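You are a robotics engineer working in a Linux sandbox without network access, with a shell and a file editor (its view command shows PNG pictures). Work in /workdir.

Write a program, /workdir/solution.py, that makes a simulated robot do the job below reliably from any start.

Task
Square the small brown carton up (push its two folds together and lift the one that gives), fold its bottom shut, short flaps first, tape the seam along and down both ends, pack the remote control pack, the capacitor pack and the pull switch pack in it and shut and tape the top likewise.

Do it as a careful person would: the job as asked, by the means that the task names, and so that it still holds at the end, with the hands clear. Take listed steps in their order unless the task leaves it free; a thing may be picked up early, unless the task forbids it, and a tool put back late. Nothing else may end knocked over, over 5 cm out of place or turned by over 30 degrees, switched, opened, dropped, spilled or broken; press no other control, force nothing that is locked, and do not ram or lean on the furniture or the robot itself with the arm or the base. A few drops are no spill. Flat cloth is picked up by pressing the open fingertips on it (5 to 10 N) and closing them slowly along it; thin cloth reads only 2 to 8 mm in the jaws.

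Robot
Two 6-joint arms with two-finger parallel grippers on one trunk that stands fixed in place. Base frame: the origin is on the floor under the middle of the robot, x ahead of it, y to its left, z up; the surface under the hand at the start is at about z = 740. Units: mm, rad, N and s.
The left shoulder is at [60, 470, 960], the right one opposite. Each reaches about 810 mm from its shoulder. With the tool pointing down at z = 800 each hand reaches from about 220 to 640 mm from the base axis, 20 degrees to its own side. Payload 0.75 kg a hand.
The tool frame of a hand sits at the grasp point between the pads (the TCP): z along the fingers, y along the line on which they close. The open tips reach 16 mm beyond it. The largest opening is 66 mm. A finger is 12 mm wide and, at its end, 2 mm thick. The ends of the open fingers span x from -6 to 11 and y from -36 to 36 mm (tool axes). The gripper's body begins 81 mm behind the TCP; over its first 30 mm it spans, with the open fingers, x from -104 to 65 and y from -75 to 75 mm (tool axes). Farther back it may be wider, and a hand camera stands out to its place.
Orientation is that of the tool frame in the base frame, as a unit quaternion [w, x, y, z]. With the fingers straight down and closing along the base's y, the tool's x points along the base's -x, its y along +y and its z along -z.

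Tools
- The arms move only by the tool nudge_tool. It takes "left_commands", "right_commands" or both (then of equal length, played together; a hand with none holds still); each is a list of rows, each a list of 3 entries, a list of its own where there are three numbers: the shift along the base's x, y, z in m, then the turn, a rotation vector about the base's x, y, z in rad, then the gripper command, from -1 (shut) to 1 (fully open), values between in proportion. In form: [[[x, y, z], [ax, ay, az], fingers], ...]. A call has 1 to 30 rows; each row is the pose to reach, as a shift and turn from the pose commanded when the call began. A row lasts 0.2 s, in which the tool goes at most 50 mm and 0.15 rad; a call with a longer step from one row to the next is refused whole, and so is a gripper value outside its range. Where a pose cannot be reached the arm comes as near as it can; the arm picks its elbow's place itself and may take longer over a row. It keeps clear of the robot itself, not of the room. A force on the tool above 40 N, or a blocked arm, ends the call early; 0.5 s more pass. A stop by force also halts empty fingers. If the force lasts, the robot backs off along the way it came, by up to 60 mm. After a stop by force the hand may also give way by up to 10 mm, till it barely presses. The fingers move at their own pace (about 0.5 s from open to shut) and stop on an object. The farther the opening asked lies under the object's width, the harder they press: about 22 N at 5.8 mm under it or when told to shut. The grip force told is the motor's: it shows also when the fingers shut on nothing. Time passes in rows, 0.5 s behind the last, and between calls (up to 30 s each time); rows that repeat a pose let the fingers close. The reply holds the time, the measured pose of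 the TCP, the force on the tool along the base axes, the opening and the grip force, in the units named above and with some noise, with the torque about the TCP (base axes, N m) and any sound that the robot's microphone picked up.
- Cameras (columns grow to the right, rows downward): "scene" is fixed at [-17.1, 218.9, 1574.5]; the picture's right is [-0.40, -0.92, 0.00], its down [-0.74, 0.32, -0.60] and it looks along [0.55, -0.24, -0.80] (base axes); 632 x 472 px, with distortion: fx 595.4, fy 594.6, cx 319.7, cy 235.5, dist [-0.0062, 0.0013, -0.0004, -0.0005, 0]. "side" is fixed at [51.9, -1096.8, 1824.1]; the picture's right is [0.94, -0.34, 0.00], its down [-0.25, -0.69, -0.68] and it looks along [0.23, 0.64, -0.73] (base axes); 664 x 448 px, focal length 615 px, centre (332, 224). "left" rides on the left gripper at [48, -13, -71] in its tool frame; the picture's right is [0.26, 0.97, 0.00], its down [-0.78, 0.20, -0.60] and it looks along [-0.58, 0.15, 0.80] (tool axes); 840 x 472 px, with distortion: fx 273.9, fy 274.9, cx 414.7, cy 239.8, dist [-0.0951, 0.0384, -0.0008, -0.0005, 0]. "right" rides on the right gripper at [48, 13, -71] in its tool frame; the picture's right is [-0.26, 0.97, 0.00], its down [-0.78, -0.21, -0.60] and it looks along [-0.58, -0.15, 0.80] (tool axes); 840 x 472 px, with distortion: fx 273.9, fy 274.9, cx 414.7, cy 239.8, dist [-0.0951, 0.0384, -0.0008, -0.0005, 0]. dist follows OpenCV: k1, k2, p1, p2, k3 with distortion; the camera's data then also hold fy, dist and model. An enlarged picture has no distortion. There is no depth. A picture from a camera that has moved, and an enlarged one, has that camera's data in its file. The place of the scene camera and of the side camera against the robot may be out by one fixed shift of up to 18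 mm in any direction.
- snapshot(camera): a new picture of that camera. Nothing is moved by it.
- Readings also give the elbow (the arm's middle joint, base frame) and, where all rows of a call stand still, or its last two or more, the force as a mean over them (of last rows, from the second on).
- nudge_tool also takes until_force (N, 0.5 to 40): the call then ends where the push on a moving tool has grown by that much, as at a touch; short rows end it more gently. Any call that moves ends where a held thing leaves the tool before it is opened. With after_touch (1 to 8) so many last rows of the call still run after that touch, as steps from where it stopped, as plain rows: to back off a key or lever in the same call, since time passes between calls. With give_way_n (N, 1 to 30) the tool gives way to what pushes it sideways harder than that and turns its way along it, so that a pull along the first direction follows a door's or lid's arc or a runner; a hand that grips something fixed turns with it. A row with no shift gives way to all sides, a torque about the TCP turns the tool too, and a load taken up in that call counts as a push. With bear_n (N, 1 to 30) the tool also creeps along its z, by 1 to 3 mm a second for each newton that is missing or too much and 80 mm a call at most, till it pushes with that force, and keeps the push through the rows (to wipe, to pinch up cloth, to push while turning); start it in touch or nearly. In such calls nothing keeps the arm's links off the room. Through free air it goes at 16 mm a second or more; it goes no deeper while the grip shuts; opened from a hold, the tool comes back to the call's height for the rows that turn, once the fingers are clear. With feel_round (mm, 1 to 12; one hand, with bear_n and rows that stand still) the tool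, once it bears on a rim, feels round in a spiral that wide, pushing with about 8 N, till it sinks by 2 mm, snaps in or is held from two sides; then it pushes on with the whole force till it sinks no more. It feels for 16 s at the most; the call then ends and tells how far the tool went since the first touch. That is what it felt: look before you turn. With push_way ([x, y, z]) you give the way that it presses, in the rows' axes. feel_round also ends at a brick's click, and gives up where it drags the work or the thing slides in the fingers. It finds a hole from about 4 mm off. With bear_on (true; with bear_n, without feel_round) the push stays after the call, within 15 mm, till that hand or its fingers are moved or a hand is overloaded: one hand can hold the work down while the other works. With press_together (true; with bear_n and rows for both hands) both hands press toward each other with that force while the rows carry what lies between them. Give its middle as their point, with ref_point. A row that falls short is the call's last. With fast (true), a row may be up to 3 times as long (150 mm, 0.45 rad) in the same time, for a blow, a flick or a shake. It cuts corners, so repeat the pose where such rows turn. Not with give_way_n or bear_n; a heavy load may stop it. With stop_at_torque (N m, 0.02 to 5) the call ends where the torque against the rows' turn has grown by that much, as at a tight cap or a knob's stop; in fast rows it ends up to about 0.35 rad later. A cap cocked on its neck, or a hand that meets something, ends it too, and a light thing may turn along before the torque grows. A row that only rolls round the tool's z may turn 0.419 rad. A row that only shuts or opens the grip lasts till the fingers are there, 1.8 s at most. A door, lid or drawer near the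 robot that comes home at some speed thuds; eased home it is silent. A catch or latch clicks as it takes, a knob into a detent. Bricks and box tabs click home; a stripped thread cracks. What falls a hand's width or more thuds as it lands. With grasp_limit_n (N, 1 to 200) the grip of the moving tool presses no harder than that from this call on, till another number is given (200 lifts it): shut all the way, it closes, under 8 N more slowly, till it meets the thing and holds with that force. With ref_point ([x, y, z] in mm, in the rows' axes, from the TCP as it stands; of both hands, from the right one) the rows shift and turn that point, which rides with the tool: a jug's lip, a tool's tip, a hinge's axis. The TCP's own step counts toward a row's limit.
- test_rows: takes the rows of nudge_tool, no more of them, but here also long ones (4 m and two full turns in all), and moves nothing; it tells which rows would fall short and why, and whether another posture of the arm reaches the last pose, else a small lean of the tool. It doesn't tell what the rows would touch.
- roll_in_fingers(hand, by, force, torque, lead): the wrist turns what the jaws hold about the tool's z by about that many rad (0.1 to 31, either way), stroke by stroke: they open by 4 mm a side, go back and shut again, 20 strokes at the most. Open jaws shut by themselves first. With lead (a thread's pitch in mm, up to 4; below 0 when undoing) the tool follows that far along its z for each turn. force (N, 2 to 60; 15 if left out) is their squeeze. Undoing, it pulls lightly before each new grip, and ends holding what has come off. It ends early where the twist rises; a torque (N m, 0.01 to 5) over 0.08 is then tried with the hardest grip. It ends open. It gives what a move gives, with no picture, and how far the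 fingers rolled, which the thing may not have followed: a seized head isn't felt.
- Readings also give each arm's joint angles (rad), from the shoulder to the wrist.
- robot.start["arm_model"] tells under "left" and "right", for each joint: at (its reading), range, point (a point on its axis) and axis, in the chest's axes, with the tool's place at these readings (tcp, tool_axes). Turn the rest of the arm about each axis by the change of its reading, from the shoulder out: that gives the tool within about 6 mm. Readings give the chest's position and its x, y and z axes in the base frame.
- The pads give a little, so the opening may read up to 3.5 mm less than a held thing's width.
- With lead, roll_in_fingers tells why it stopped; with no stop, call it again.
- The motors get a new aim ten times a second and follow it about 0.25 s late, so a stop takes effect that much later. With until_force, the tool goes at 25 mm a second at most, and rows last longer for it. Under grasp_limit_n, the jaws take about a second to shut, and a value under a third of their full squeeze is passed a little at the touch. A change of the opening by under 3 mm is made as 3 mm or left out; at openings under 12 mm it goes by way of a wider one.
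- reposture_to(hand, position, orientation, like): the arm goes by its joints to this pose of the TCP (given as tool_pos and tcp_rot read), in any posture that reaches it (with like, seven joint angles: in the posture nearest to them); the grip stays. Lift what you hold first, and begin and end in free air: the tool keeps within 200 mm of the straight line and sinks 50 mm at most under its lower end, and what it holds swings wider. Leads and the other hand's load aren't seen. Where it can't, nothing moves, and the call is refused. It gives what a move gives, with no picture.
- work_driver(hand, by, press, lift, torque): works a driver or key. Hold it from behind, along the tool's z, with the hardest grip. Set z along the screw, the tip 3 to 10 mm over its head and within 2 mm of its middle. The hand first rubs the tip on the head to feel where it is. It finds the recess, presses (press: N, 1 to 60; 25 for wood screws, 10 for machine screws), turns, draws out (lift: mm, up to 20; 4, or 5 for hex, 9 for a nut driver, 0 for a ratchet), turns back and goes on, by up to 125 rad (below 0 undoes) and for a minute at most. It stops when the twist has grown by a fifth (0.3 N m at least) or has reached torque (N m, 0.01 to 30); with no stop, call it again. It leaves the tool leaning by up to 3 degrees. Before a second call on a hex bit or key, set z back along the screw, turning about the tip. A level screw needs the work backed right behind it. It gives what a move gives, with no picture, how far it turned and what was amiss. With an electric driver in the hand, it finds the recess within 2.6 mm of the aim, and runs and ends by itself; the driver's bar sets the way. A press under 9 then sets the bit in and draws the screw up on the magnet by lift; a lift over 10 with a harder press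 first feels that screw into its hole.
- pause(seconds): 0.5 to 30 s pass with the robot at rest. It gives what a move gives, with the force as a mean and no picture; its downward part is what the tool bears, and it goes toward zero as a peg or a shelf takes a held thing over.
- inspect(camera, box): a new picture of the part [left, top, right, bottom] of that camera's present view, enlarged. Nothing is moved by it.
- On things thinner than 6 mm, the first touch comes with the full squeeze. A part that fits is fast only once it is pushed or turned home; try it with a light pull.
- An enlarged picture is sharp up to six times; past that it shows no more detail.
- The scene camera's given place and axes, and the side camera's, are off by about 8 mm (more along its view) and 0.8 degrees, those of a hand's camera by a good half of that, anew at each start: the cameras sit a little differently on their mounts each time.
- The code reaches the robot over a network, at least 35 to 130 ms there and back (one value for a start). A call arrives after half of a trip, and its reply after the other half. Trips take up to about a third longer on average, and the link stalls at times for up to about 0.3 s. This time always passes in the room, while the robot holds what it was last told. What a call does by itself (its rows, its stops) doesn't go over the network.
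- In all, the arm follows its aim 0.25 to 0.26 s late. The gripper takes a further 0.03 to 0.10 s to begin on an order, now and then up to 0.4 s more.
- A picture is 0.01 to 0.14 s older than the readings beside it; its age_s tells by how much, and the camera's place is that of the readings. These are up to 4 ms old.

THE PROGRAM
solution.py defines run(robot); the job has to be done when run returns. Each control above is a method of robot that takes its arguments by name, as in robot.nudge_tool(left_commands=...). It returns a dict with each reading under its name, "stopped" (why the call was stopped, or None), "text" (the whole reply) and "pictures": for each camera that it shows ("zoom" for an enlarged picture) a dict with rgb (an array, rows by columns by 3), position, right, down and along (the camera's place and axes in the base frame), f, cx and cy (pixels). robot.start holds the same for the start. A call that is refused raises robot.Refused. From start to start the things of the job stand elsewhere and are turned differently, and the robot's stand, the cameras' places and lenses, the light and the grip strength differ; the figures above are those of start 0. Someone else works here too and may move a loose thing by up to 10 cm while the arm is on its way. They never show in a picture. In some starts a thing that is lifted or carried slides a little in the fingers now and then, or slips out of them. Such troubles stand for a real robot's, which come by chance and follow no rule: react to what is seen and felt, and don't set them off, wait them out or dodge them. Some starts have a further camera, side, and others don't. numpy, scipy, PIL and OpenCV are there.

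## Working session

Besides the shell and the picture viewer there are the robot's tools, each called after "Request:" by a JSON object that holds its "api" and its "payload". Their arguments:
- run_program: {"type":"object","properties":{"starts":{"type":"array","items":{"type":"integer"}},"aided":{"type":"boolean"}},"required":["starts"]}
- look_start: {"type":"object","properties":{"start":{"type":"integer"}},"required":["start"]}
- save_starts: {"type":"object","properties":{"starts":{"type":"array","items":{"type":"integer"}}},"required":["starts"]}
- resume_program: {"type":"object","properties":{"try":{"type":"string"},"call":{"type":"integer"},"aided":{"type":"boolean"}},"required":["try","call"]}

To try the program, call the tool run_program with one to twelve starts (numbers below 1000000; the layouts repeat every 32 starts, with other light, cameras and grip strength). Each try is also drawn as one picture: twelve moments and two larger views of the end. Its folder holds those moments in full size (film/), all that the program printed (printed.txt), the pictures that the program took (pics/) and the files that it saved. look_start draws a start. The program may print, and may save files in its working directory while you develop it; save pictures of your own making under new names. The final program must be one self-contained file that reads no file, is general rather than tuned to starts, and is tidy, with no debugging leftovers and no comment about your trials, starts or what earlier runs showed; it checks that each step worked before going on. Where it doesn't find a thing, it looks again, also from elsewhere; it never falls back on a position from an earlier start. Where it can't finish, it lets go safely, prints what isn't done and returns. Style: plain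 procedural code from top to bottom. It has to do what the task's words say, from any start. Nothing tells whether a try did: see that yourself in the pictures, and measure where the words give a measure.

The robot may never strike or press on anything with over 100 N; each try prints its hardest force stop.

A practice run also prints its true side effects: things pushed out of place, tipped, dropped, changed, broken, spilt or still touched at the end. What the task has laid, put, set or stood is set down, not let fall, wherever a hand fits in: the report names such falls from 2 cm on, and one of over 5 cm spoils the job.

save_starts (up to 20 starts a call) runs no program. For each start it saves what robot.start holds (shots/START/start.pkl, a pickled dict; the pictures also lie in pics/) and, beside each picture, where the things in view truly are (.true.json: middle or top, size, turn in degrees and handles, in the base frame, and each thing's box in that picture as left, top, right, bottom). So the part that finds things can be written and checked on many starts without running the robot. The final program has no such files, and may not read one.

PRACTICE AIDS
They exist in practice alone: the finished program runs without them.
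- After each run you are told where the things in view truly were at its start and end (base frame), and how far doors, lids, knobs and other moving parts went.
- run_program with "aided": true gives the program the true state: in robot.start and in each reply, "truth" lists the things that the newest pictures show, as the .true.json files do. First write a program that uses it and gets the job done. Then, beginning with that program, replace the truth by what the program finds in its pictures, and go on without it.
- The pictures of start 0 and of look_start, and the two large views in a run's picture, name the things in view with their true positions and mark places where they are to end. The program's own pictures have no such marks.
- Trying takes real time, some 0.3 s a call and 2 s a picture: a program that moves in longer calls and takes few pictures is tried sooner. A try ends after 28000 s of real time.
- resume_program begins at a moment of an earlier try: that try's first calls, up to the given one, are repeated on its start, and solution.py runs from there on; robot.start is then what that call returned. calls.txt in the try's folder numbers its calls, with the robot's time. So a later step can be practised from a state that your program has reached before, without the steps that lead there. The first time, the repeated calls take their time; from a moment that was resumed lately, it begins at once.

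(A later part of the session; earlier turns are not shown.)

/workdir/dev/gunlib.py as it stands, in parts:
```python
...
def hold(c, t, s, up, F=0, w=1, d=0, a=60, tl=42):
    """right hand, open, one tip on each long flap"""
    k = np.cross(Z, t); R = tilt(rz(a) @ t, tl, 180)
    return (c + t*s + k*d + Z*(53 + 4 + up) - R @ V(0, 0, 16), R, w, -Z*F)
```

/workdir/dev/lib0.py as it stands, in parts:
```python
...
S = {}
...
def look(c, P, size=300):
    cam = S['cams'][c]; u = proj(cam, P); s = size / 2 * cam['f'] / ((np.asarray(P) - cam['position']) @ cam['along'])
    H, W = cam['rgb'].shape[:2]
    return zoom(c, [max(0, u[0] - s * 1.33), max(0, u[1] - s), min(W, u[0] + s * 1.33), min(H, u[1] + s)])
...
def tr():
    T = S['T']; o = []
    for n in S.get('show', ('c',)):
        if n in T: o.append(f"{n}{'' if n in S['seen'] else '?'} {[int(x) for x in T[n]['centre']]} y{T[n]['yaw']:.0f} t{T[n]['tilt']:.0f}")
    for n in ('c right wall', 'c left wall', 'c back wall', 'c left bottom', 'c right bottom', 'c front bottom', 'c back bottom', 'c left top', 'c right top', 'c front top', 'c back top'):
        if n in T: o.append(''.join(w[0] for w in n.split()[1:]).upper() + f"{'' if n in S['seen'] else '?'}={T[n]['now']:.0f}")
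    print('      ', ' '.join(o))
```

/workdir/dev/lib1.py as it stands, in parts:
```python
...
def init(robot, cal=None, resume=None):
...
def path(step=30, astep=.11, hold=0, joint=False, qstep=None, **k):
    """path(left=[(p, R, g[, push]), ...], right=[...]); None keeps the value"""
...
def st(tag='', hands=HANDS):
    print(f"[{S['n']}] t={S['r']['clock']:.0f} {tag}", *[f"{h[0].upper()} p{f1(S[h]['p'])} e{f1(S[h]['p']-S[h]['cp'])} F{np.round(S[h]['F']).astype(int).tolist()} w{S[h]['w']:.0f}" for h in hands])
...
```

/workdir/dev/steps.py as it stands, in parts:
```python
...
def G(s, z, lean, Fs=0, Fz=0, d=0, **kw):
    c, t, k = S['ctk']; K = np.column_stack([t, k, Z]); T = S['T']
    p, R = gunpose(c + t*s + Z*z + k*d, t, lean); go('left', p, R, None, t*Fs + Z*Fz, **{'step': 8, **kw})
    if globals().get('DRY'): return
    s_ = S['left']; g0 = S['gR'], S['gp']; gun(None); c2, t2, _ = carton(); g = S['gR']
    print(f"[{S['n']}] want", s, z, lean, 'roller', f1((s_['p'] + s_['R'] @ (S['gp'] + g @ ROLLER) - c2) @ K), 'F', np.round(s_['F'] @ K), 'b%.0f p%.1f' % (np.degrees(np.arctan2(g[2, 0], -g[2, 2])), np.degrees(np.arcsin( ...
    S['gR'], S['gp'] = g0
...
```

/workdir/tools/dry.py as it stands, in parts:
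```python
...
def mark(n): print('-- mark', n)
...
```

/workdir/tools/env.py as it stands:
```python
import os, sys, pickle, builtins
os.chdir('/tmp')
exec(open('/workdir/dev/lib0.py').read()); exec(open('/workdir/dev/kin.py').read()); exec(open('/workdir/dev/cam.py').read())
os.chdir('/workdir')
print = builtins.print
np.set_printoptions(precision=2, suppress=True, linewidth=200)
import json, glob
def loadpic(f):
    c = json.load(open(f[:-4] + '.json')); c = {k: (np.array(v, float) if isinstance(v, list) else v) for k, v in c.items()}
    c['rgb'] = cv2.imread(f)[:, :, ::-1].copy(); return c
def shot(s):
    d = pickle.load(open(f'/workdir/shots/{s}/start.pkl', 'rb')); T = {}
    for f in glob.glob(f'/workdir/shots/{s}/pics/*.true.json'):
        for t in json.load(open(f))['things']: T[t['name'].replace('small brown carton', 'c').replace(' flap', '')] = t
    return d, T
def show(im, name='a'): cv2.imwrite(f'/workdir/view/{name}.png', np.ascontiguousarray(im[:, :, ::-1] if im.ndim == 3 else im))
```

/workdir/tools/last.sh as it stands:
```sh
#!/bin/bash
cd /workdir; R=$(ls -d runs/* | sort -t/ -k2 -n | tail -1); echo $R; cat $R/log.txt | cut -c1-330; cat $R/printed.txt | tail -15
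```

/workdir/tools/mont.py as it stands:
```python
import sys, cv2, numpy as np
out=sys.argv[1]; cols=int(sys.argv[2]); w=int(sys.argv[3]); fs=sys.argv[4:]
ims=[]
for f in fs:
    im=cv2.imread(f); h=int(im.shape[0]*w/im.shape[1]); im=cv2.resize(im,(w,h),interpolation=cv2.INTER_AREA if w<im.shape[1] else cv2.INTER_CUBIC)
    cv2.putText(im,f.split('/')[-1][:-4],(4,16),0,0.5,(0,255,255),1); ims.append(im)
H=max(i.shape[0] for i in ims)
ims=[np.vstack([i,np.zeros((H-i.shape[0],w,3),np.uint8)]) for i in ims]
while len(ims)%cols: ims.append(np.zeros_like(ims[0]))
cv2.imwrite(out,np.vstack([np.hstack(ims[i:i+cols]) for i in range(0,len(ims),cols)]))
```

```bash
cd /workdir; cat dev/gunlib.py dev/boxlib.py dev/steps.py dev/e24.py; cat tools/res.sh tools/mk.sh
```

```text
from scipy.optimize import least_squares
ROLLER = V(139.5, -47.5, 0)
def gun(tag=''):
    """true pose of the gun, kept in the left tool frame"""
    t = S['T']['red tape gun']; s = S['left']
    if 'red tape gun' not in S['seen']: print('      gun not seen'); return
    c = V(*t['centre']); d = V(*t['handles'][0]) - c
    R0 = s['R'] @ S['gR'] if 'gR' in S else rz(t['yaw'])
    def res(w):
        R = rv(w) @ R0
        return np.r_[R @ V(-93.6, -16.5, 0) - d, 2*(np.degrees(np.arccos(np.clip(R[2, 2], -1, 1))) - t['tilt']), 80*np.cross(R[:, 0], az(t['yaw']))[2], .5*w]
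    o = least_squares(res, V(.01, .01, .01)); R = rv(o.x) @ R0
    S['gR'] = s['R'].T @ R; S['gp'] = s['R'].T @ (c - s['p']); g = S['gR']
    if tag is not None: print('      gun', tag, 'beta %.0f pry %.1f lean %.1f' % (np.degrees(np.arctan2(g[2, 0], -g[2, 2])), np.degrees(np.arcsin(g[1, 0])), np.degrees(np.arcsin(g[1, 2]))), 'tcp in gun', f1(-g.T @ S['gp']), 'roller', f1(c + R @ ROLLER), 'axis', np.round(R[:, 2], 2), 'res %.1f' % np.sqrt(2*o.cost), 'w', s['w'])
def gunpose(P, t, lean):
    """roller at P, travel along t, nose down, handle leaning forward by lean degrees"""
    e = -Z*cosd(lean) - t*sind(lean); k = np.cross(Z, t); G = np.column_stack([e, np.cross(k, e), k])
    R = G @ S['gR'].T
    return P - G @ ROLLER - R @ S['gp'], R
def nominal(beta=41):
    S['gR'] = V([cosd(beta), 0, sind(beta)], [0, -1, 0], [sind(beta), 0, -cosd(beta)]).T; S['gp'] = -S['gR'] @ V(-43, -16.5, -7); S['holding'] = 1
def hold(c, t, s, up, F=0, w=1, d=0, a=60, tl=42):
    """right hand, open, one tip on each long flap"""
    k = np.cross(Z, t); R = tilt(rz(a) @ t, tl, 180)
    return (c + t*s + k*d + Z*(53 + 4 + up) - R @ V(0, 0, 16), R, w, -Z*F)
def carton():
    T = S['T']; f = T['c']; c = V(*f['centre']); u = az(f['yaw']); t = -u if u[1] < 0 else u; k = np.cross(Z, t)
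    return c - k*76.6, t, k
def longpt(c, t, sg, ang, r, up=0, s=0):
    """point on the outer face of a long flap; sg +1 = left"""
    k = np.cross(Z, t)
    return c + t*s + k*sg*76.6 + Z*50.5 + r*(Z*cosd(ang) - k*sg*sind(ang)) + (3 + up)*(Z*sind(ang) + k*sg*cosd(ang))
def place(c1, psi):
    c, t, k = carton()
    def pinch(c, t, up, g):
        k = np.cross(Z, t); return (c + k*76.6 + Z*(127-50+up), frame(-Z, -k), g)
    jump('left', *pinch(c, t, 90, .3)); trim('left')
    path(left=[pinch(c, t, 0, .3)], step=15); trim('left'); go('left', g=-1, hold=1)
    path(left=[pinch(V(*c1, c[2]), az(psi), 1, -1)], step=10, astep=.06, hold=1)
    go('left', g=.3, hold=1); by('left', Z*90); st('placed'); tr()
def shorts():
    c, t, k = carton()
    def tip(sg, ang, r, up=0):
        P = c + t*sg*110 + Z*47.5 + r*(Z*cosd(ang) - t*sg*sind(ang)) + (3 + up)*(Z*sind(ang) + t*sg*cosd(ang))
        R = tilt(-t*sg, 15, -90); P = P - R[:, 0]*12; R = rv(np.cross(R[:, 0], Z)*np.radians(-7)) @ R
        return (P - R @ V(0, 0, 16), R, -1)
    for h, sg in (('left', 1), ('right', -1)): jump(h, *tip(sg, 60, 45, 60))
    both([tip(sg, 60, 42) for sg in (1, -1)]); trim('left', 'right')
    both(*[[tip(sg, a, 42) for sg in (1, -1)] for a in np.linspace(70, 150, 7)], step=12)
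    call('pause', seconds=15); tr()
    both(*[[tip(sg, a, 42) for sg in (1, -1)] for a in np.linspace(148, 60, 5)], [tip(sg, 60, 45, 100) for sg in (1, -1)], step=15)
def longs():
    c, t, k = carton()
    RL = tilt(-k, 30, 180); RR = tilt(rz(55) @ t, 38, 180)
    def L(ang, r=55, up=0, F=0): return (longpt(c, t, 1, ang, r, up) - RL @ V(0, 0, 16), RL, -1, -F*(k*cosd(ang) + Z*sind(ang)))
    def Rr(ang, r=55, up=0, F=0): return (longpt(c, t, -1, ang, r, up+2, 0) - RR @ V(0, 0, 16), RR, -1, F*(k*cosd(ang) - Z*sind(ang)))
    jump('left', *L(0, 110, 40)); jump('right', *Rr(0, 110, 40))
    both((L(0, 55, 25), Rr(0, 55, 25))); trim('left', 'right')
    both(*[(L(a, F=F), Rr(a, F=F)) for a, F in ((0, 0), (5, 5), (15, 9), (30, 9))], step=5)
    both(*[(L(a, F=F), Rr(a, F=F)) for a, F in ((45, 8), (60, 8), (75, 8), (90, 9))], step=6)
    call('pause', seconds=10); tr()
    both(*[(L(a), Rr(a)) for a in (70, 50, 30)], step=10)
    path(left=[(S['left']['cp'] + V(0, 60, 70),)], right=[(S['right']['cp'] + V(0, -30, 70),)])
def take_gun():
    G = S['T']['red tape gun']; g = V(*G['centre']); e = az(G['yaw']); n = np.cross(Z, e)
    P = g - e*42 - n*16.5; P[2] = 762; R = frame(-Z, -n)
    jump('left', P + Z*150, R, .6)
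    go('left', P + Z*50); trim('left')
    go('left', P, step=12); trim('left'); go('left', g=-1, hold=2, grasp_limit_n=13); gun()
    by('left', Z*135, step=12); gun()
    go('left', g=-1, hold=3, grasp_limit_n=200)
    by('left', Z*100, step=20); gun()
    if globals().get('DRY'): nominal(48)
    S['left'].update(at=S['gp'] + S['gR'] @ ROLLER, load=3.4, cg=S['gp'] + S['gR'] @ V(25, 0, -5))
    go('left', *gunpose(V(400, 330, 900), az(90), 0), joint=True); go('left', *gunpose(V(260, 230, 980), az(50), 0)); gun()
def G(s, z, lean, Fs=0, Fz=0, d=0, **kw):
    c, t, k = S['ctk']; K = np.column_stack([t, k, Z]); T = S['T']
    p, R = gunpose(c + t*s + Z*z + k*d, t, lean); go('left', p, R, None, t*Fs + Z*Fz, **{'step': 8, **kw})
    if globals().get('DRY'): return
    s_ = S['left']; g0 = S['gR'], S['gp']; gun(None); c2, t2, _ = carton(); g = S['gR']
    print(f"[{S['n']}] want", s, z, lean, 'roller', f1((s_['p'] + s_['R'] @ (S['gp'] + g @ ROLLER) - c2) @ K), 'F', np.round(s_['F'] @ K), 'b%.0f p%.1f' % (np.degrees(np.arctan2(g[2, 0], -g[2, 2])), np.degrees(np.arcsin(g[1, 0]))), 'e%.0f' % (-g.T @ S['gp'])[0], 'w', s_['w'], 'box', f1((c2 - c) @ K), round(np.degrees(np.arcsin(t2 @ k))), 'FB %.0f' % T['c front bottom']['now'], [n for n in S['seen'] if 'tape' in n and 'gun' not in n])
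    S['gR'], S['gp'] = g0
def press_flaps(s=60):
    c, t, k = carton()
    go('right', *hold(c, t, s, 70, a=25)); trim('right')
    path(right=[hold(c, t, s, u, F, a=a) for u, F, a in ((35, 0, 25), (22, 3, 32), (8, 7, 44), (0, 10, 50), (0, 12, 50))], step=8); st(); tr()
def run(robot):
    init(robot, resume='/workdir/runs/044_start24/a.pkl'); T = S['T']
    take_gun(); press_flaps()
    S['ctk'] = c, t, k = carton(); S['box'] = (c - Z*37, np.column_stack([t, k, Z]), V(113, 78, 90))
    path(left=[gunpose(c - t*160 + k*130 + Z*80, t, 0), gunpose(c - t*150 + Z*5, t, 0)]); trim('left'); st(); gun(); tr()
    mark('b')
    G(-134, 5, 0)
    for F in (0, 2, 4, 6, 8, 10): G(-128, 5, 0, F)
    look('side', c - t*113, 160)
    G(-128, 25, 0, 8); G(-128, 45, 0, 8); look('side', c - t*113 + Z*30, 160)
    G(-128, 53, 0, 7); G(-125, 62, 0, 5, -4); G(-116, 65, 0, 2, -7); G(-100, 65, 0, 0, -8); look('side', c - t*113 + Z*30, 200)
    mark('c')
#!/bin/bash
# res.sh N [cols] [width]: latest log, short, and a montage of its last N pictures
cd /workdir; tools/last.sh | sed 's/LW=[0-9]* BW=[0-9]* //; s/LT=.*//; s/roller \[[^]]*\] axis.*res//' | cut -c1-${W:-170}; R=$(ls -d runs/* | sort -t/ -k2 -n | tail -1); rm -f view/a.png
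[ "$1" != "" ] && python3 tools/mont.py view/a.png ${2:-3} ${3:-520} $(ls $R/pics/*.png | tail -$1)
exit 0
#!/bin/bash
cd /workdir; cat dev/lib0.py dev/kin.py dev/cam.py dev/lib1.py "$@" > solution.py; python3 -m py_compile solution.py && echo ok
```

```bash
cd /workdir; cat runs/046_start24/log.txt | cut -c1-220; ls runs/046_start24 runs/046_start24/pics; cat dev/e9.py dev/e11.py dev/e15.py dev/e16.py
```

```text
      gun  beta -0 pry 0.4 lean 0.0 tcp in gun [-42.8, -16.6, -7.0] roller [563.7, 333.0, 769.0] axis [ 0. -0.  1.] res 0.4 w 22.0
      gun  beta 46 pry -0.6 lean -2.9 tcp in gun [-49.2, -16.3, -11.7] roller [521.8, 331.5, 766.9] axis [0.7  0.18 0.69] res 1.1 w 22.0
      gun  beta 46 pry -0.5 lean -8.4 tcp in gun [-49.0, -14.9, -12.0] roller [522.8, 329.2, 866.2] axis [0.68 0.27 0.68] res 0.7 w 21.7
      gun  beta 47 pry -0.8 lean 1.9 tcp in gun [-49.4, -18.5, -11.7] roller [264.0, 224.1, 978.4] axis [-0.64  0.77 -0.02] res 0.5 w 21.7
[98] t=228  L p[246.8, 199.2, 1169.6] e[-1.4, 1.9, 1.1] F[0, -2, -4] w22 R p[374.6, 56.5, 932.8] e[-0.5, 1.6, -2.1] F[-3, 0, 13] w66
       c [281, 75, 866] y-134 t90 RW=91 LW=91 BW=89 LB=90 RB=90 FB=90 BB=90 LT=-0 RT?=-0 FT=1 BT=0
[100] t=232  L p[219.8, -115.6, 1061.0] e[-0.3, -0.6, 1.1] F[-2, 10, -7] w22 R p[374.7, 56.4, 932.7] e[-0.4, 1.5, -2.2] F[-2, -1, 13] w66
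      gun  beta 47 pry -1.1 lean 3.0 tcp in gun [-50.1, -19.1, -13.0] roller [230.4, -87.1, 871.3] axis [-0.7   0.71 -0.  ] res 0.6 w 21.7
       c [281, 75, 866] y-134 t90 RW=91 LW=91 BW=89 LB=90 RB=90 FB=90 BB=90 LT=-0 RT?=-0 FT=1 BT=0
MARK b call 100
[101] want -134 5 0 roller [-132.6, 5.4, -2.8] F [ -9. -10.  -2.] b46 p-0.7 e-50 w 21.7 box [0.0, 0.0, 0.0] 0 FB 90 []
[102] want -128 5 0 roller [-129.1, 4.6, -3.8] F [ -8. -10.  -2.] b46 p-0.8 e-50 w 21.7 box [0.0, 0.0, 0.0] 0 FB 90 []
[103] want -128 5 0 roller [-130.2, 5.8, -4.2] F [-10. -11.  -3.] b46 p-1.5 e-50 w 21.7 box [0.0, 0.0, 0.0] 0 FB 90 []
[104] want -128 5 0 roller [-130.0, 6.0, -5.4] F [-6. -3. -6.] b47 p-2.3 e-50 w 21.7 box [0.0, 0.0, 0.0] 0 FB 90 []
[105] want -128 5 0 roller [-128.2, 9.2, -5.2] F [-8. -4. -5.] b46 p-2.6 e-51 w 22.0 box [0.0, 0.0, 0.0] 0 FB 90 []
[106] want -128 5 0 roller [-129.1, 5.0, -5.3] F [-9. -5. -3.] b46 p-4.8 e-50 w 22.4 box [0.0, 0.0, 0.0] 0 FB 90 []
[107] want -128 5 0 roller [-127.9, 1.6, -6.3] F [-11.  -7.  -2.] b46 p-7.3 e-51 w 23.2 box [0.0, 0.0, 0.0] 0 FB 90 []
   TEXT ['heard: rip']
[109] want -128 25 0 roller [-129.0, 0.2, 17.3] F [ 0.  6. -8.] b45 p-8.0 e-51 w 23.2 box [0.0, 0.0, 0.0] 0 FB 90 []
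[110] want -128 45 0 roller [-129.5, 1.8, 40.0] F [ 2.  7. -9.] b45 p-8.1 e-51 w 23.2 box [0.0, 0.0, 0.0] 0 FB 90 []
[112] want -128 53 0 roller [-129.5, 0.3, 49.9] F [ 4.  8. -8.] b45 p-7.9 e-51 w 23.2 box [0.0, 0.0, 0.0] 0 FB 90 []
[113] want -125 62 0 roller [-130.4, 2.5, 50.5] F [ 5.  9. -8.] b46 p-7.8 e-52 w 23.2 box [0.0, 0.0, 0.0] 0 FB 90 []
[114] want -116 65 0 roller [-129.8, 0.5, 42.9] F [ -9. -11.  -0.] b48 p-5.7 e-51 w 22.4 box [0.0, 0.0, 0.0] 0 FB 90 []
[115] want -100 65 0 roller [-129.8, 9.3, 39.1] F [ -9. -10.   0.] b48 p-5.1 e-52 w 22.4 box [0.0, 0.0, 0.0] 0 FB 90 []
MARK c call 116
runs/046_start24:
b.pkl
c.pkl
calls.txt
film
film.png
log.pkl
log.txt
pics
printed.txt
solution.py

runs/046_start24/pics:
143_zoom.json
143_zoom.png
146_zoom.json
146_zoom.png
152_zoom.json
152_zoom.png
def run(robot):
    init(robot, 24); T = S['T']; TL = 24
    c = V(*T['c']['centre']); u = rz(T['c']['yaw']) @ X; c[2] = 740
    A = c - u*110; C = c + u*260
    def L(P, t, F):
        R = tilt(u, t); return (P + Z*11*sind(t) - R @ FRONT, R, -1, F)
    def Rr(P, F, t=11):
        R = tilt(-u, t); return (P - R @ FRONT, R, -1, F)
    path(left=[L(A-u*10+Z*60,TL,O)], right=[Rr(C+u*10+Z*60,O)], joint=True)
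    path(left=[L(A-u*7+Z*10,TL,O), L(A-u*7-Z*1,TL,O), L(A-u*7-Z*1,TL,-Z*7)], right=[Rr(C+u*10+Z*12,O), Rr(C+u*10+Z*4,O), Rr(C+u*10+Z*4,O)], step=8); trim('right'); st('down')
    A = A - u*7; C = C - u*7; A[2] = corner('left')[2] - 11*sind(TL); print(A)
    path(right=[Rr(C+Z*3-u*6,-u*4)], step=5); st()
    path(left=[L(A-Z*1,TL,u*f-Z*7) for f in (0,8,16,21)], right=[Rr(C+Z*3-u*2,-u*f) for f in (8,14,20,24)], step=4, hold=1); st(); tr()
    def pose(th, rho, F, t):
        B = C - u*150*(cosd(min(th-rho, 85)) + np.interp(th,[0,32,85],[0,.152,0]) if th>32 else 1); a = B - u*220*cosd(rho) + Z*220*sind(rho); cc = B + 150*(u*cosd(th-rho) + Z*sind(th-rho))
        d = unit(cc-a); dz = min(10, th/4)
        return L(a + Z*np.interp(th,[20,45],[-1.5,3]) - u*3*sind(th-rho), t, u*F*(d@u) + Z*F*d[2]*(rho>0) - Z*np.interp(th,[6,32],[7,0])), Rr(cc - Z*dz + u*3*sind(th-rho), -d*F, np.interp(th,[10,60],[11,4]))
    def step(th, rho, F, t):
        l, r = pose(th, rho, F, t); path(left=[l], right=[r], step=10)
        D = np.linalg.norm(corner('left')-corner('right'))
        st((int(th), int(rho), round(D))); tr()
        if th > 15 and T['c right wall']['now'] < 4: raise SystemExit
    for th, F in ((6,23),(12,21),(20,17),(32,14),(45,11),(58,9),(72,8),(85,7)): step(th, 0, F, TL+max(0,th-48)*.73)
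    look('scene', c+Z*60+u*120, 450); mark('a')
    for top in (20, 35, 50):
        for rho in np.arange(5, top+1, 15): step(85+rho, rho, 6, 51)
        if top == 50: look('scene', c+Z*60+u*120, 450)
        l, r = pose(85+top/2, top/2, 3, 51); l2, r2 = pose(85, 0, 0, 51); path(left=[l, l2], right=[r, r2], step=10); st('back'); tr()
        if top > 20:
            by('right', u*60, step=10); st('off'); tr()
            path(left=[l2], right=[r2], step=10)
    mark('b')
def run(robot):
    init(robot, resume='/workdir/runs/025_start24/a.pkl'); T = S['T']; TL = 24
    u = -Y; C = V(378, 115, 740) + u*253
    def L(P, t, F):
        R = tilt(u, t); return (P + Z*11*sind(t) - R @ FRONT, R, -1, F)
    def Rr(P, F, t=11):
        R = tilt(-u, t); return (P - R @ FRONT, R, -1, F)
    def pose(th, rho, F, t):
        B = C - u*150*cosd(85); a = B - u*220*cosd(rho) + Z*220*sind(rho); cc = B + 150*(u*cosd(th-rho) + Z*sind(th-rho))
        d = unit(cc-a); dz = 14
        return L(a + Z*3 - u*3*sind(th-rho), t, u*F*(d@u) + Z*F*d[2]*(rho>0)), Rr(cc - Z*dz + u*3*sind(th-rho), -d*F, np.interp(rho,[0,25,55],[4,12,30]))
    def step(*ps):
        l, r = zip(*[pose(*p) for p in ps]); path(left=list(l), right=list(r), step=12)
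        D = np.linalg.norm(corner('left')-corner('right'))
        st((ps[-1][:2], round(D))); tr()
    step(*[(85+r, r, 6, 51+r*.1) for r in (10, 20, 30, 40)])
    for r in (50, 56, 61): step((85+r, r, 6, 51+r*.1))
    look('scene', C+Z*100-u*60, 450)
    step(*[(85+r, r, F, 51+r*.1) for r, F in ((50,5),(40,4),(30,3),(20,2),(10,1),(0,0))])
    path(left=[(S['left']['cp']-u*40+Z*10,)], right=[(S['right']['cp']+u*50,)], step=10); st('off'); tr()
    call('pause', seconds=5); tr()
    look('scene', C+Z*100-u*60, 450)
    mark('b')
def run(robot):
    init(robot, resume='/workdir/runs/026_start24/b.pkl'); T = S['T']
    c0 = V(379, -19, 818)
    def clamp(c, M, d, F, sl=0, sr=0, z=0):
        """M: turn of the carton from lying; s: swing about the jaw line"""
        o = []
        for sg, s in ((1, sl), (-1, sr)):
            R = M @ ry(-90) @ tilt(-Y*sg, 90-s); p = c + M @ (Y*sg*(113.3+d) + Z*14) + Z*z - R @ V(-5.5*np.sign(s), 0, 16)
            o.append((p, R @ rz(180*(sg > 0)), .7, -M @ Y*sg*F))
        return o
    I = np.eye(3)
    path(left=[(S['left']['cp'] + V(0, 40, 120),)], right=[(S['right']['cp'] + V(0, -30, 20),)])
    for h, p in zip(HANDS, clamp(c0, I, 70, 0, 0, 0, 90)): jump(h, *p, flip=h == 'right')
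    both(clamp(c0, I, 20, 0)); trim('left', 'right')
    both(clamp(c0, I, 0, 0), clamp(c0, I, 0, 10), step=6, hold=1)
    c1 = V(365, 20, 910); c2 = V(345, 40, 890)
    both(clamp(c0 + Z*60, I, 0, 10), clamp(c1, ry(30), 0, 10), clamp(c1, ry(60), 0, 10, 8, 4), clamp(c1, ry(90), 0, 10, 20, 10), step=15, qstep=.08)
    for a, sr in ((12, 14), (24, 18), (36, 24)): both(clamp(c1 + (c2-c1)*a/36, rz(-a) @ ry(90), 0, 10, 25, sr), step=15, qstep=.08)
    M = rz(-36) @ ry(90); c2[2] = 870
    both(clamp(c2, M, 0, 10, 25, 24), step=5)
    both(clamp(c2, M, 0, 0, 25, 24), clamp(c2, M, 20, 0, 25, 26, 10), clamp(c2, M, 35, 0, 25, 26, 150), step=15)
    look('side', c2, 450); mark('a')
def run(robot):
    init(robot, resume='/workdir/runs/026_start24/b.pkl'); T = S['T']
    c0 = V(379, -19, 818)
    def clamp(c, M, d, F, sl=0, sr=0, z=0):
        """M: turn of the carton from lying; s: swing about the jaw line"""
        o = []
        for sg, s in ((1, sl), (-1, sr)):
            R = M @ ry(-90) @ tilt(-Y*sg, 90-s); p = c + M @ (Y*sg*(113.3+d) + Z*14) + Z*z - R @ V(-5.5*np.sign(s), 0, 16)
            o.append((p, R @ rz(180*(sg > 0)), .7, -M @ Y*sg*F))
        return o
    I = np.eye(3)
    path(left=[(S['left']['cp'] + V(0, 40, 120),)], right=[(S['right']['cp'] + V(0, -30, 20),)])
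    for h, p in zip(HANDS, clamp(c0, I, 70, 0, 0, 0, 90)): jump(h, *p, flip=h == 'right')
    both(clamp(c0, I, 20, 0)); trim('left', 'right')
    both(clamp(c0, I, 0, 0), clamp(c0, I, 0, 10), step=6, hold=1)
    c1 = V(365, 20, 870); c2 = V(345, 40, 870)
    both(*[clamp(V(*(c0 + (c1-c0)*a/90)[:2], 752 + 78*cosd(a) + 127*sind(a)), ry(a), 0, 10, max(0, a-45)*.5, max(0, a-45)*.3) for a in range(0, 91, 15)], clamp(c1, ry(90), 0, 8, 25, 14), step=15, qstep=.08)
    for a, sr in ((12, 16), (24, 20), (36, 24)): both(clamp(c1 + (c2-c1)*a/36, rz(-a) @ ry(90), 0, 8, 25, sr), step=15, qstep=.08)
    M = rz(-36) @ ry(90)
    both(clamp(c2, M, 0, 0, 25, 24), clamp(c2, M, 20, 0, 25, 26, 10), clamp(c2, M, 35, 0, 25, 26, 150), step=15)
    mark('a')
    def carton():
        l, r = V(*T['c left wall']['centre']), V(*T['c right wall']['centre']); t = unit((l - r) * V(1, 1, 0)); return (l + r) / 2, t, np.cross(Z, t)
    c, t, k = carton(); print(c, t)
    def tip(sg, ang, r, up=0):
        """outer face of a short flap"""
        P = c + t*sg*110 + Z*47.5 + r*(Z*cosd(ang) - t*sg*sind(ang)) + (5 + up)*(Z*sind(ang) + t*sg*cosd(ang))
        R = tilt(-t*sg, 18, -90); return (P - R @ V(0, 0, 16), R, -1)
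    for h, sg in (('left', 1), ('right', -1)): jump(h, *tip(sg, 0, 100, 30))
    both([tip(sg, 0, 45, 22) for sg in (1, -1)]); trim('left', 'right'); S['show'] = ('c',)
    a0 = 0
    for top, wait in ((90, 0), (90, 5), (110, 0), (135, 0), (135, 5)):
        both(*[[tip(sg, a, 45) for sg in (1, -1)] for a in np.linspace(a0, top, 7)], step=12)
        if wait: call('pause', seconds=wait); tr()
        if top == 135 and wait: look('side', c, 400)
        both(*[[tip(sg, a, 45) for sg in (1, -1)] for a in np.linspace(top, 20, 5)], step=15); a0 = 20
    call('pause', seconds=5); tr(); mark('b')
```

View /workdir/start0/pics/000_scene.png

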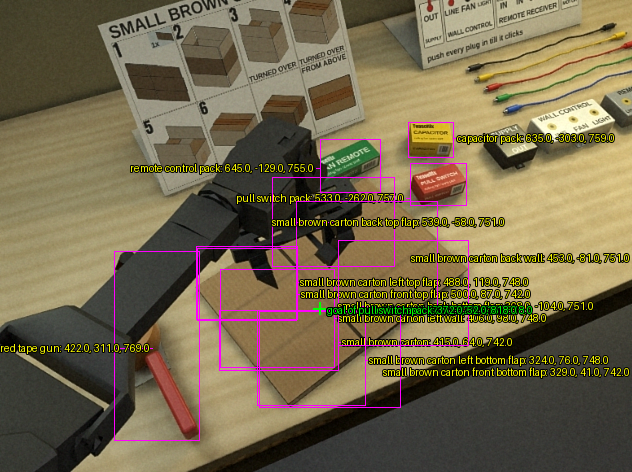

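```bash
cd /workdir; python3 tools/mont.py view/a.png 3 640 runs/046_start24/pics/*.png; ls view pics | head -80; cat runs/046_start24/printed.txt | tail -20
```

```text
pics:

view:
a.png
scenes0.png
scenes1.png
```

View /workdir/view/a.png

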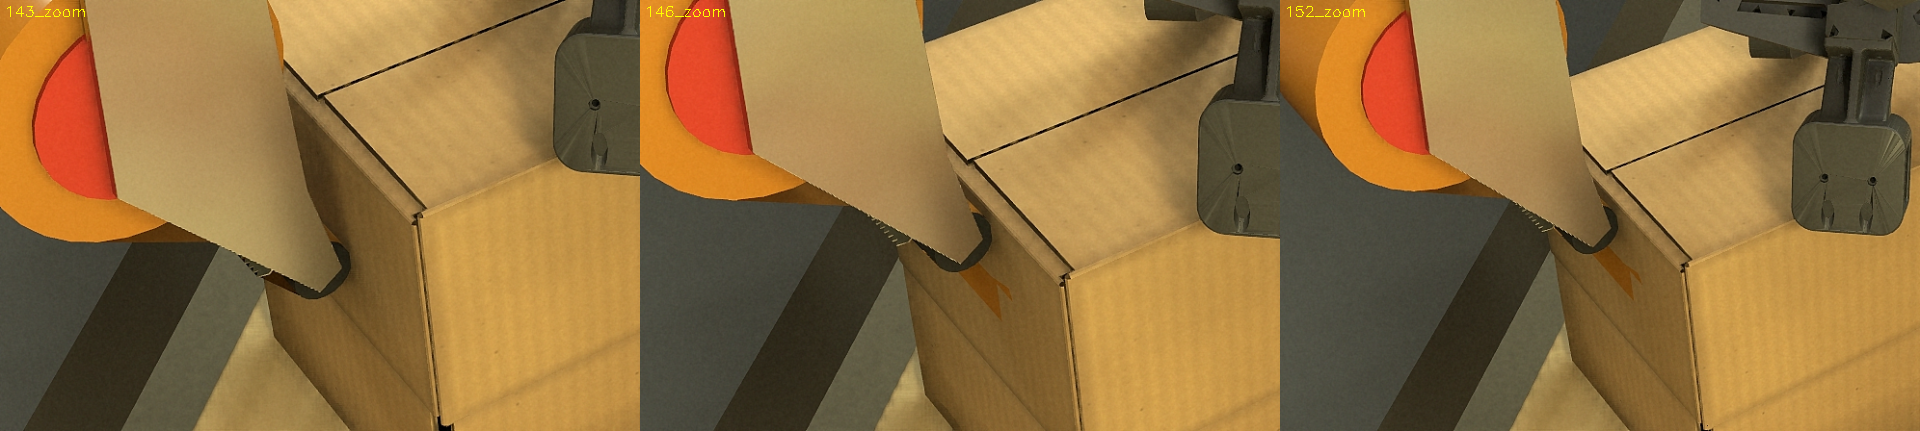

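```bash
cd /workdir; cat tools/dry.py; cat > dev/e25.py <<'EOF'
def run(robot):
    init(robot, resume='/workdir/runs/046_start24/b.pkl'); T = S['T']
    c, t, k = S['ctk']
    G(-134, 5, 0)
    for F in (2, 4): G(-128, 5, 0, F)
    G(-128, 25, 0, 4); G(-128, 45, 0, 4); G(-128, 58, 0, 4); G(-127, 70, 0, 2); look('side', c - t*113 + Z*30, 160)
    G(-115, 72, 3, 2); G(-100, 68, 6, 2, -2); G(-90, 65, 8, 2, -5); look('side', c - t*113 + Z*30, 200)
    G(-60, 65, 10, 2, -5); G(-30, 65, 12, 2, -5)
    mark('c')
    path(right=[hold(c, t, 65, 40, a=45), hold(c, t, 100, 100, a=25, d=-60)], step=12); st(); tr(); look('side', c + Z*30, 300)
    G(0, 65, 15, 2, -5); G(40, 65, 20, 2, -5); G(80, 65, 30, 2, -5); look('side', c + Z*30, 300); look('scene', c + Z*30, 300)
    mark('d')
EOF
python3 tools/dry.py dev/gunlib.py dev/boxlib.py dev/steps.py dev/e25.py | tail -20; tools/mk.sh dev/gunlib.py dev/boxlib.py dev/steps.py dev/e25.py
```

```text
import sys, os
exec(open('/workdir/tools/env.py').read()); exec(open('/workdir/tools/body.py').read()); exec(open('/workdir/dev/lib1.py').read())
for f in sys.argv[1:]: exec(open(f).read())
DRY = True
class Rb: start = {}
def call(name, **k): S['n'] += 1; return {'stopped': None}
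snap = look = tr = st = trim = sync = lambda *a, **k: None
def mark(n): print('-- mark', n)
def gun(*a): pass
def check(h, a, D):
    if D > 604 or np.any(a < QLO) or np.any(a > QHI): S['lim'] = f'LIMIT {h} {np.round(a,2)} {D:.0f}'
def play(rows, **k):
    n = len(next(iter(rows.values()))); g = 999; o = {h: [] for h in rows}
    for i in range(n):
        for h in rows: S[h]['a'], S[h]['g'], S[h]['push'] = rows[h][i]
        P = {h: armpts(h, S[h]['a'], 33*(1+S[h]['g']), False) for h in HANDS}
        if S.get('holding'):
            p, R = fk('left', S['left']['a']); P['left'] = np.vstack([P['left'], p + (S['gp'] + GUNPTS @ S['gR'].T) @ R.T])
        g = min(g, gap(P['left'], P['right']))
        for h in rows:
            a = S[h]['a']; pts = fk(h, a, True)[3]; q = P[h]; st_ = q[(q[:, 0] < 150) & (abs(q[:, 1]) < 330)]
            o[h].append(np.r_[q[:, 2].min()-740, st_[:, 2].min()-833 if len(st_) else 99, np.linalg.norm(pts[3]-pts[0]), np.degrees(a[3:]), boxdist(q, *S['box']) if S.get('box') else 99])
    s = f"L{sys._getframe(2).f_lineno if sys._getframe(2).f_code.co_name not in ('go','by') else sys._getframe(3).f_lineno} n{n} gap {g:.0f}"
    for h in rows:
        S[h]['cp'], S[h]['cR'] = S[h]['p'], S[h]['R'] = fk(h, S[h]['a']); A = np.array(o[h]); lo, hi = A.min(0), A.max(0)
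        s += f" | {h[0]} tab {lo[0]:.0f}" + (f" stand {lo[1]:.0f}" if lo[1] < 60 else '') + (f" box {lo[6]:.0f}" if lo[6] < 30 else '') + f" D {lo[2]:.0f}..{hi[2]:.0f} J4 {A[0,3]:.0f}>{A[-1,3]:.0f} J5 {lo[4]:.0f}..{hi[4]:.0f} J6 {A[0,5]:.0f}>{A[-1,5]:.0f}"
    print(s, S.pop('lim', ''))
    return {'stopped': None}
run(Rb)
L46 n3 gap 70 | l tab 193 D 549..553 J4 32>32 J5 60..61 J6 -49>-49 
L46 n1 gap 68 | l tab 195 D 545..545 J4 32>32 J5 60..60 J6 -49>-49 
L46 n1 gap 68 | l tab 195 D 545..545 J4 32>32 J5 60..60 J6 -49>-49 
L46 n3 gap 61 | l tab 195 D 549..555 J4 32>31 J5 61..63 J6 -48>-46 
L46 n3 gap 58 | l tab 194 D 558..565 J4 31>30 J5 64..67 J6 -46>-44 
L46 n2 gap 58 | l tab 194 D 568..571 J4 30>29 J5 68..69 J6 -43>-43 
L46 n2 gap 60 | l tab 193 D 574..577 J4 29>29 J5 71..72 J6 -42>-41 
L46 n3 gap 63 | l tab 194 D 565..573 J4 28>26 J5 67..70 J6 -41>-41 
L46 n4 gap 64 | l tab 197 D 548..560 J4 25>22 J5 61..66 J6 -41>-40 
L46 n3 gap 64 | l tab 200 D 537..544 J4 21>20 J5 58..60 J6 -40>-39 
L46 n5 gap 59 | l tab 202 D 522..534 J4 19>15 J5 54..57 J6 -38>-35 
L46 n5 gap 60 | l tab 204 D 509..519 J4 14>9 J5 51..53 J6 -34>-29 
-- mark c
L10 n12 gap 12 | r tab 190 box 21 D 526..562 J4 38>19 J5 48..53 J6 118>151 
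L46 n6 gap 9 | l tab 207 D 498..507 J4 8>0 J5 48..50 J6 -27>-21 
L46 n8 gap 16 | l tab 208 D 488..496 J4 -1>-14 J5 47..48 J6 -19>-7 
L46 n10 gap 47 | l tab 207 D 484..487 J4 -17>-36 J5 47..51 J6 -5>11 
-- mark d
ok
```

Request:
{"api": "resume_program", "payload": {"try": "046_start24", "call": 100, "aided": true}}

```text
start 24: the program ran to its end; ended at 257 s after 21 calls; force stops 0; side effects: tape gun is still touched; picture: runs/047_start24/film.png
truly, at the start (base frame, mm): small brown carton middle [378.0, 115.0, 742.0], turned -90.0 degrees; remote control pack middle [573.0, -40.0, 755.0], turned -91.0 degrees; small brown carton inside top [333.0, 115.0, 818.0], turned -90.0 degrees; capacitor pack middle [573.0, -215.0, 759.0], turned -88.0 degrees; pull switch pack middle [483.0, -225.0, 757.0], turned -91.0 degrees; small brown carton left bottom flap middle [293.0, 150.0, 748.0], turned to 0.0 degrees (shut 90.0, open 0.0); small brown carton left wall middle [378.0, 150.0, 748.0], turned to 2.0 degrees (shut 90.0, open 0.0); small brown carton front bottom flap middle [289.0, 115.0, 742.0], turned to 0.0 degrees (shut 90.0, open 0.0); small brown carton back bottom flap middle [289.0, -35.0, 751.0], turned to 0.0 degrees (shut 90.0, open 0.0); small brown carton right bottom flap middle [293.0, -70.0, 744.0], turned to -0.0 degrees (shut 90.0, open 0.0); small brown carton back wall middle [378.0, -35.0, 751.0], turned to 178.0 degrees (shut 90.0, open 0.0); small brown carton left top flap middle [463.0, 150.0, 748.0], turned to 0.0 degrees (shut 90.0, open 0.0); small brown carton right wall middle [378.0, -70.0, 744.0], turned to 2.0 degrees (shut 90.0, open 0.0); small brown carton front top flap middle [467.0, 115.0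, 742.0], turned to 0.0 degrees (shut 90.0, open 0.0); small brown carton back top flap middle [467.0, -35.0, 751.0], turned to 0.0 degrees (shut 90.0, open 0.0); small brown carton right top flap middle [463.0, -70.0, 744.0], turned to -0.0 degrees (shut 90.0, open 0.0)
truly, at the end (base frame, mm): small brown carton middle [281.0, 75.0, 866.0], turned -134.0 degrees; remote control pack middle [573.0, -40.0, 755.0], turned -91.0 degrees; small brown carton inside top [336.0, 22.0, 911.0], turned -134.0 degrees; capacitor pack middle [573.0, -215.0, 759.0], turned -88.0 degrees; pull switch pack middle [483.0, -225.0, 757.0], turned -91.0 degrees; red tape gun middle [412.0, 97.0, 1078.0], turned -136.0 degrees; small brown carton left bottom flap middle [388.0, 75.0, 913.0], turned to 89.7 degrees (shut 90.0, open 0.0); small brown carton back bottom flap middle [365.0, -4.0, 917.0], turned to 90.0 degrees (shut 90.0, open 0.0); small brown carton left wall middle [414.0, 103.0, 866.0], turned to 90.6 degrees (shut 90.0, open 0.0); small brown carton back wall middle [392.0, -31.0, 866.0], turned to 89.4 degrees (shut 90.0, open 0.0); small brown carton front bottom flap middle [308.0, 49.0, 917.0], turned to 90.0 degrees (shut 90.0, open 0.0); small brown carton right bottom flap middle [285.0, -30.0, 913.0], turned to 89.7 degrees (shut 90.0, open 0.0); small brown carton left top flap middle [414.0, 103.0, 782.0], turned to -0.0 degrees (shut 90.0, open 0.0); small brown carton back top flap middle [392.0, -30.0, 778.0], turned to 0.3 degrees (shut 90.0, open 0.0); small brown carton right wall middle [258.0, -58.0, 866.0], turned to 90.6 degrees (shut 90.0, open 0.0); small brown carton front top flap middle [281.0, 75.0, 778.0], turned to 0.9 degrees (shut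 90.0, open 0.0)
truly, parts that move: small brown carton left bottom flap turns from 90 (shut) to 0 (open) degrees: 0 at the start, 0 to 90 on the way, 89.7 at the end; small brown carton left wall turns from 90 (shut) to 0 (open) degrees: 2 at the start, 2 to 90.6 on the way, 90.6 at the end; small brown carton front bottom flap turns from 90 (shut) to 0 (open) degrees: 0 at the start, 0 to 90.3 on the way, 90 at the end; small brown carton back bottom flap turns from 90 (shut) to 0 (open) degrees: 0 at the start, 0 to 90.3 on the way, 90 at the end; small brown carton right bottom flap turns from 90 (shut) to 0 (open) degrees: -0 at the start, -0 to 90 on the way, 89.7 at the end; small brown carton back wall turns from 90 (shut) to 0 (open) degrees: 178 at the start, 89.4 to 178 on the way, 89.4 at the end; small brown carton left top flap turns from 90 (shut) to 0 (open) degrees: 0 at the start, 0 to 0 on the way, -0 at the end; small brown carton right wall turns from 90 (shut) to 0 (open) degrees: 2 at the start, 2 to 90.6 on the way, 90.6 at the end
```

```bash
cd /workdir; tools/res.sh 5 3 600
```

```text
runs/047_start24
[101] want -134 5 0 roller [-133.3, 4.6, -2.8] F [ -9. -10.  -2.] b46 p-0.7 e-51 w 21.7 box [0.0, 0.0, 0.0] 0 FB 90 []
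[102] want -128 5 0 roller [-128.0, 3.0, -3.5] F [-11. -10.  -2.] b46 p-0.7 e-50 w 21.7 box [0.0, 0.0, 0.0] 0 FB 90 []
[103] want -128 5 0 roller [-128.4, 5.7, -3.9] F [-9. -7. -4.] b46 p-1.5 e-50 w 22.0 box [0.0, 0.0, 0.0] 0 FB 90 []
[104] want -128 25 0 roller [-129.1, 0.3, 18.6] F [ 0.  4. -8.] b47 p-2.2 e-50 w 21.7 box [0.0, 0.0, 0.0] 0 FB 90 []
[105] want -128 45 0 roller [-130.8, 4.4, 42.1] F [ 3.  9. -9.] b46 p-2.5 e-50 w 21.7 box [0.0, 0.0, 0.0] 0 FB 90 []
[106] want -128 58 0 roller [-119.6, -4.4, 60.4] F [ 4.  8. -6.] b47 p-2.0 e-50 w 21.7 box [0.0, 0.0, 0.0] 0 FB 90 []
[107] want -127 70 0 roller [-121.1, -0.9, 69.9] F [ 7. 10. -9.] b47 p-1.9 e-50 w 21.7 box [0.0, 0.0, 0.0] 0 FB 90 []
   TEXT ['heard: rip']
[109] want -115 72 3 roller [-105.0, -4.5, 66.2] F [ -8. -12.   1.] b47 p-1.6 e-50 w 21.7 box [0.0, 0.0, 0.0] 0 FB 90 []
   TEXT ['heard: rip']
[110] want -100 68 6 roller [-93.5, -1.8, 66.7] F [-7. -8.  3.] b47 p-2.3 e-50 w 21.7 box [0.0, 0.0, 0.0] 0 FB 90 []
[111] want -90 65 8 roller [-86.3, -1.9, 66.4] F [-6. -8.  6.] b47 p-1.9 e-50 w 21.7 box [0.0, 0.0, 0.0] 0 FB 90 []
   TEXT ['heard: rip']
[113] want -60 65 10 roller [-64.1, 0.1, 66.4] F [ -7. -10.   7.] b46 p-1.7 e-50 w 21.7 box [0.0, 0.0, 0.0] 0 FB 90 []
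[114] want -30 65 12 roller [-69.7, -2.5, 68.0] F [-12. -11.   4.] b49 p-2.7 e-50 w 22.0 box [0.7, 0.7, 0.0] 0 FB 90 []
MARK c call 114
   TEXT ['heard: rip']
[115] t=250  L p[333.8, 3.6, 1126.3] e[1.1, 4.0, 4.0] F[0, 0, 3] w22 R p[449.9, 40.3, 1024.8] e[4.6, -1.6, -10.1] F[-3, -2, -3] w66
       c [281, 75, 866] y-134 t90 RW=91 LB=90 RB=90 FB=90 BB=90 
   TEXT ['heard: rip']
[117] want 0 65 15 roller [-10.9, -1.3, 68.0] F [-5. -4.  7.] b48 p-1.7 e-50 w 21.7 box [0.0, 0.0, 0.0] 0 FB 90 []
   TEXT ['heard: rip']
[118] want 40 65 20 roller [31.6, -0.5, 67.7] F [-3. -4.  6.] b47 p-1.9 e-51 w 21.7 box [0.0, 0.0, 0.0] 0 FB 90 []
   TEXT ['heard: rip, rip']
[119] want 80 65 30 roller [75.3, 1.8, 68.1] F [-4.  6.  4.] b46 p-2.1 e-50 w 22.0 box [0.0, 0.0, 0.0] 0 FB 90 []
MARK d call 121
```

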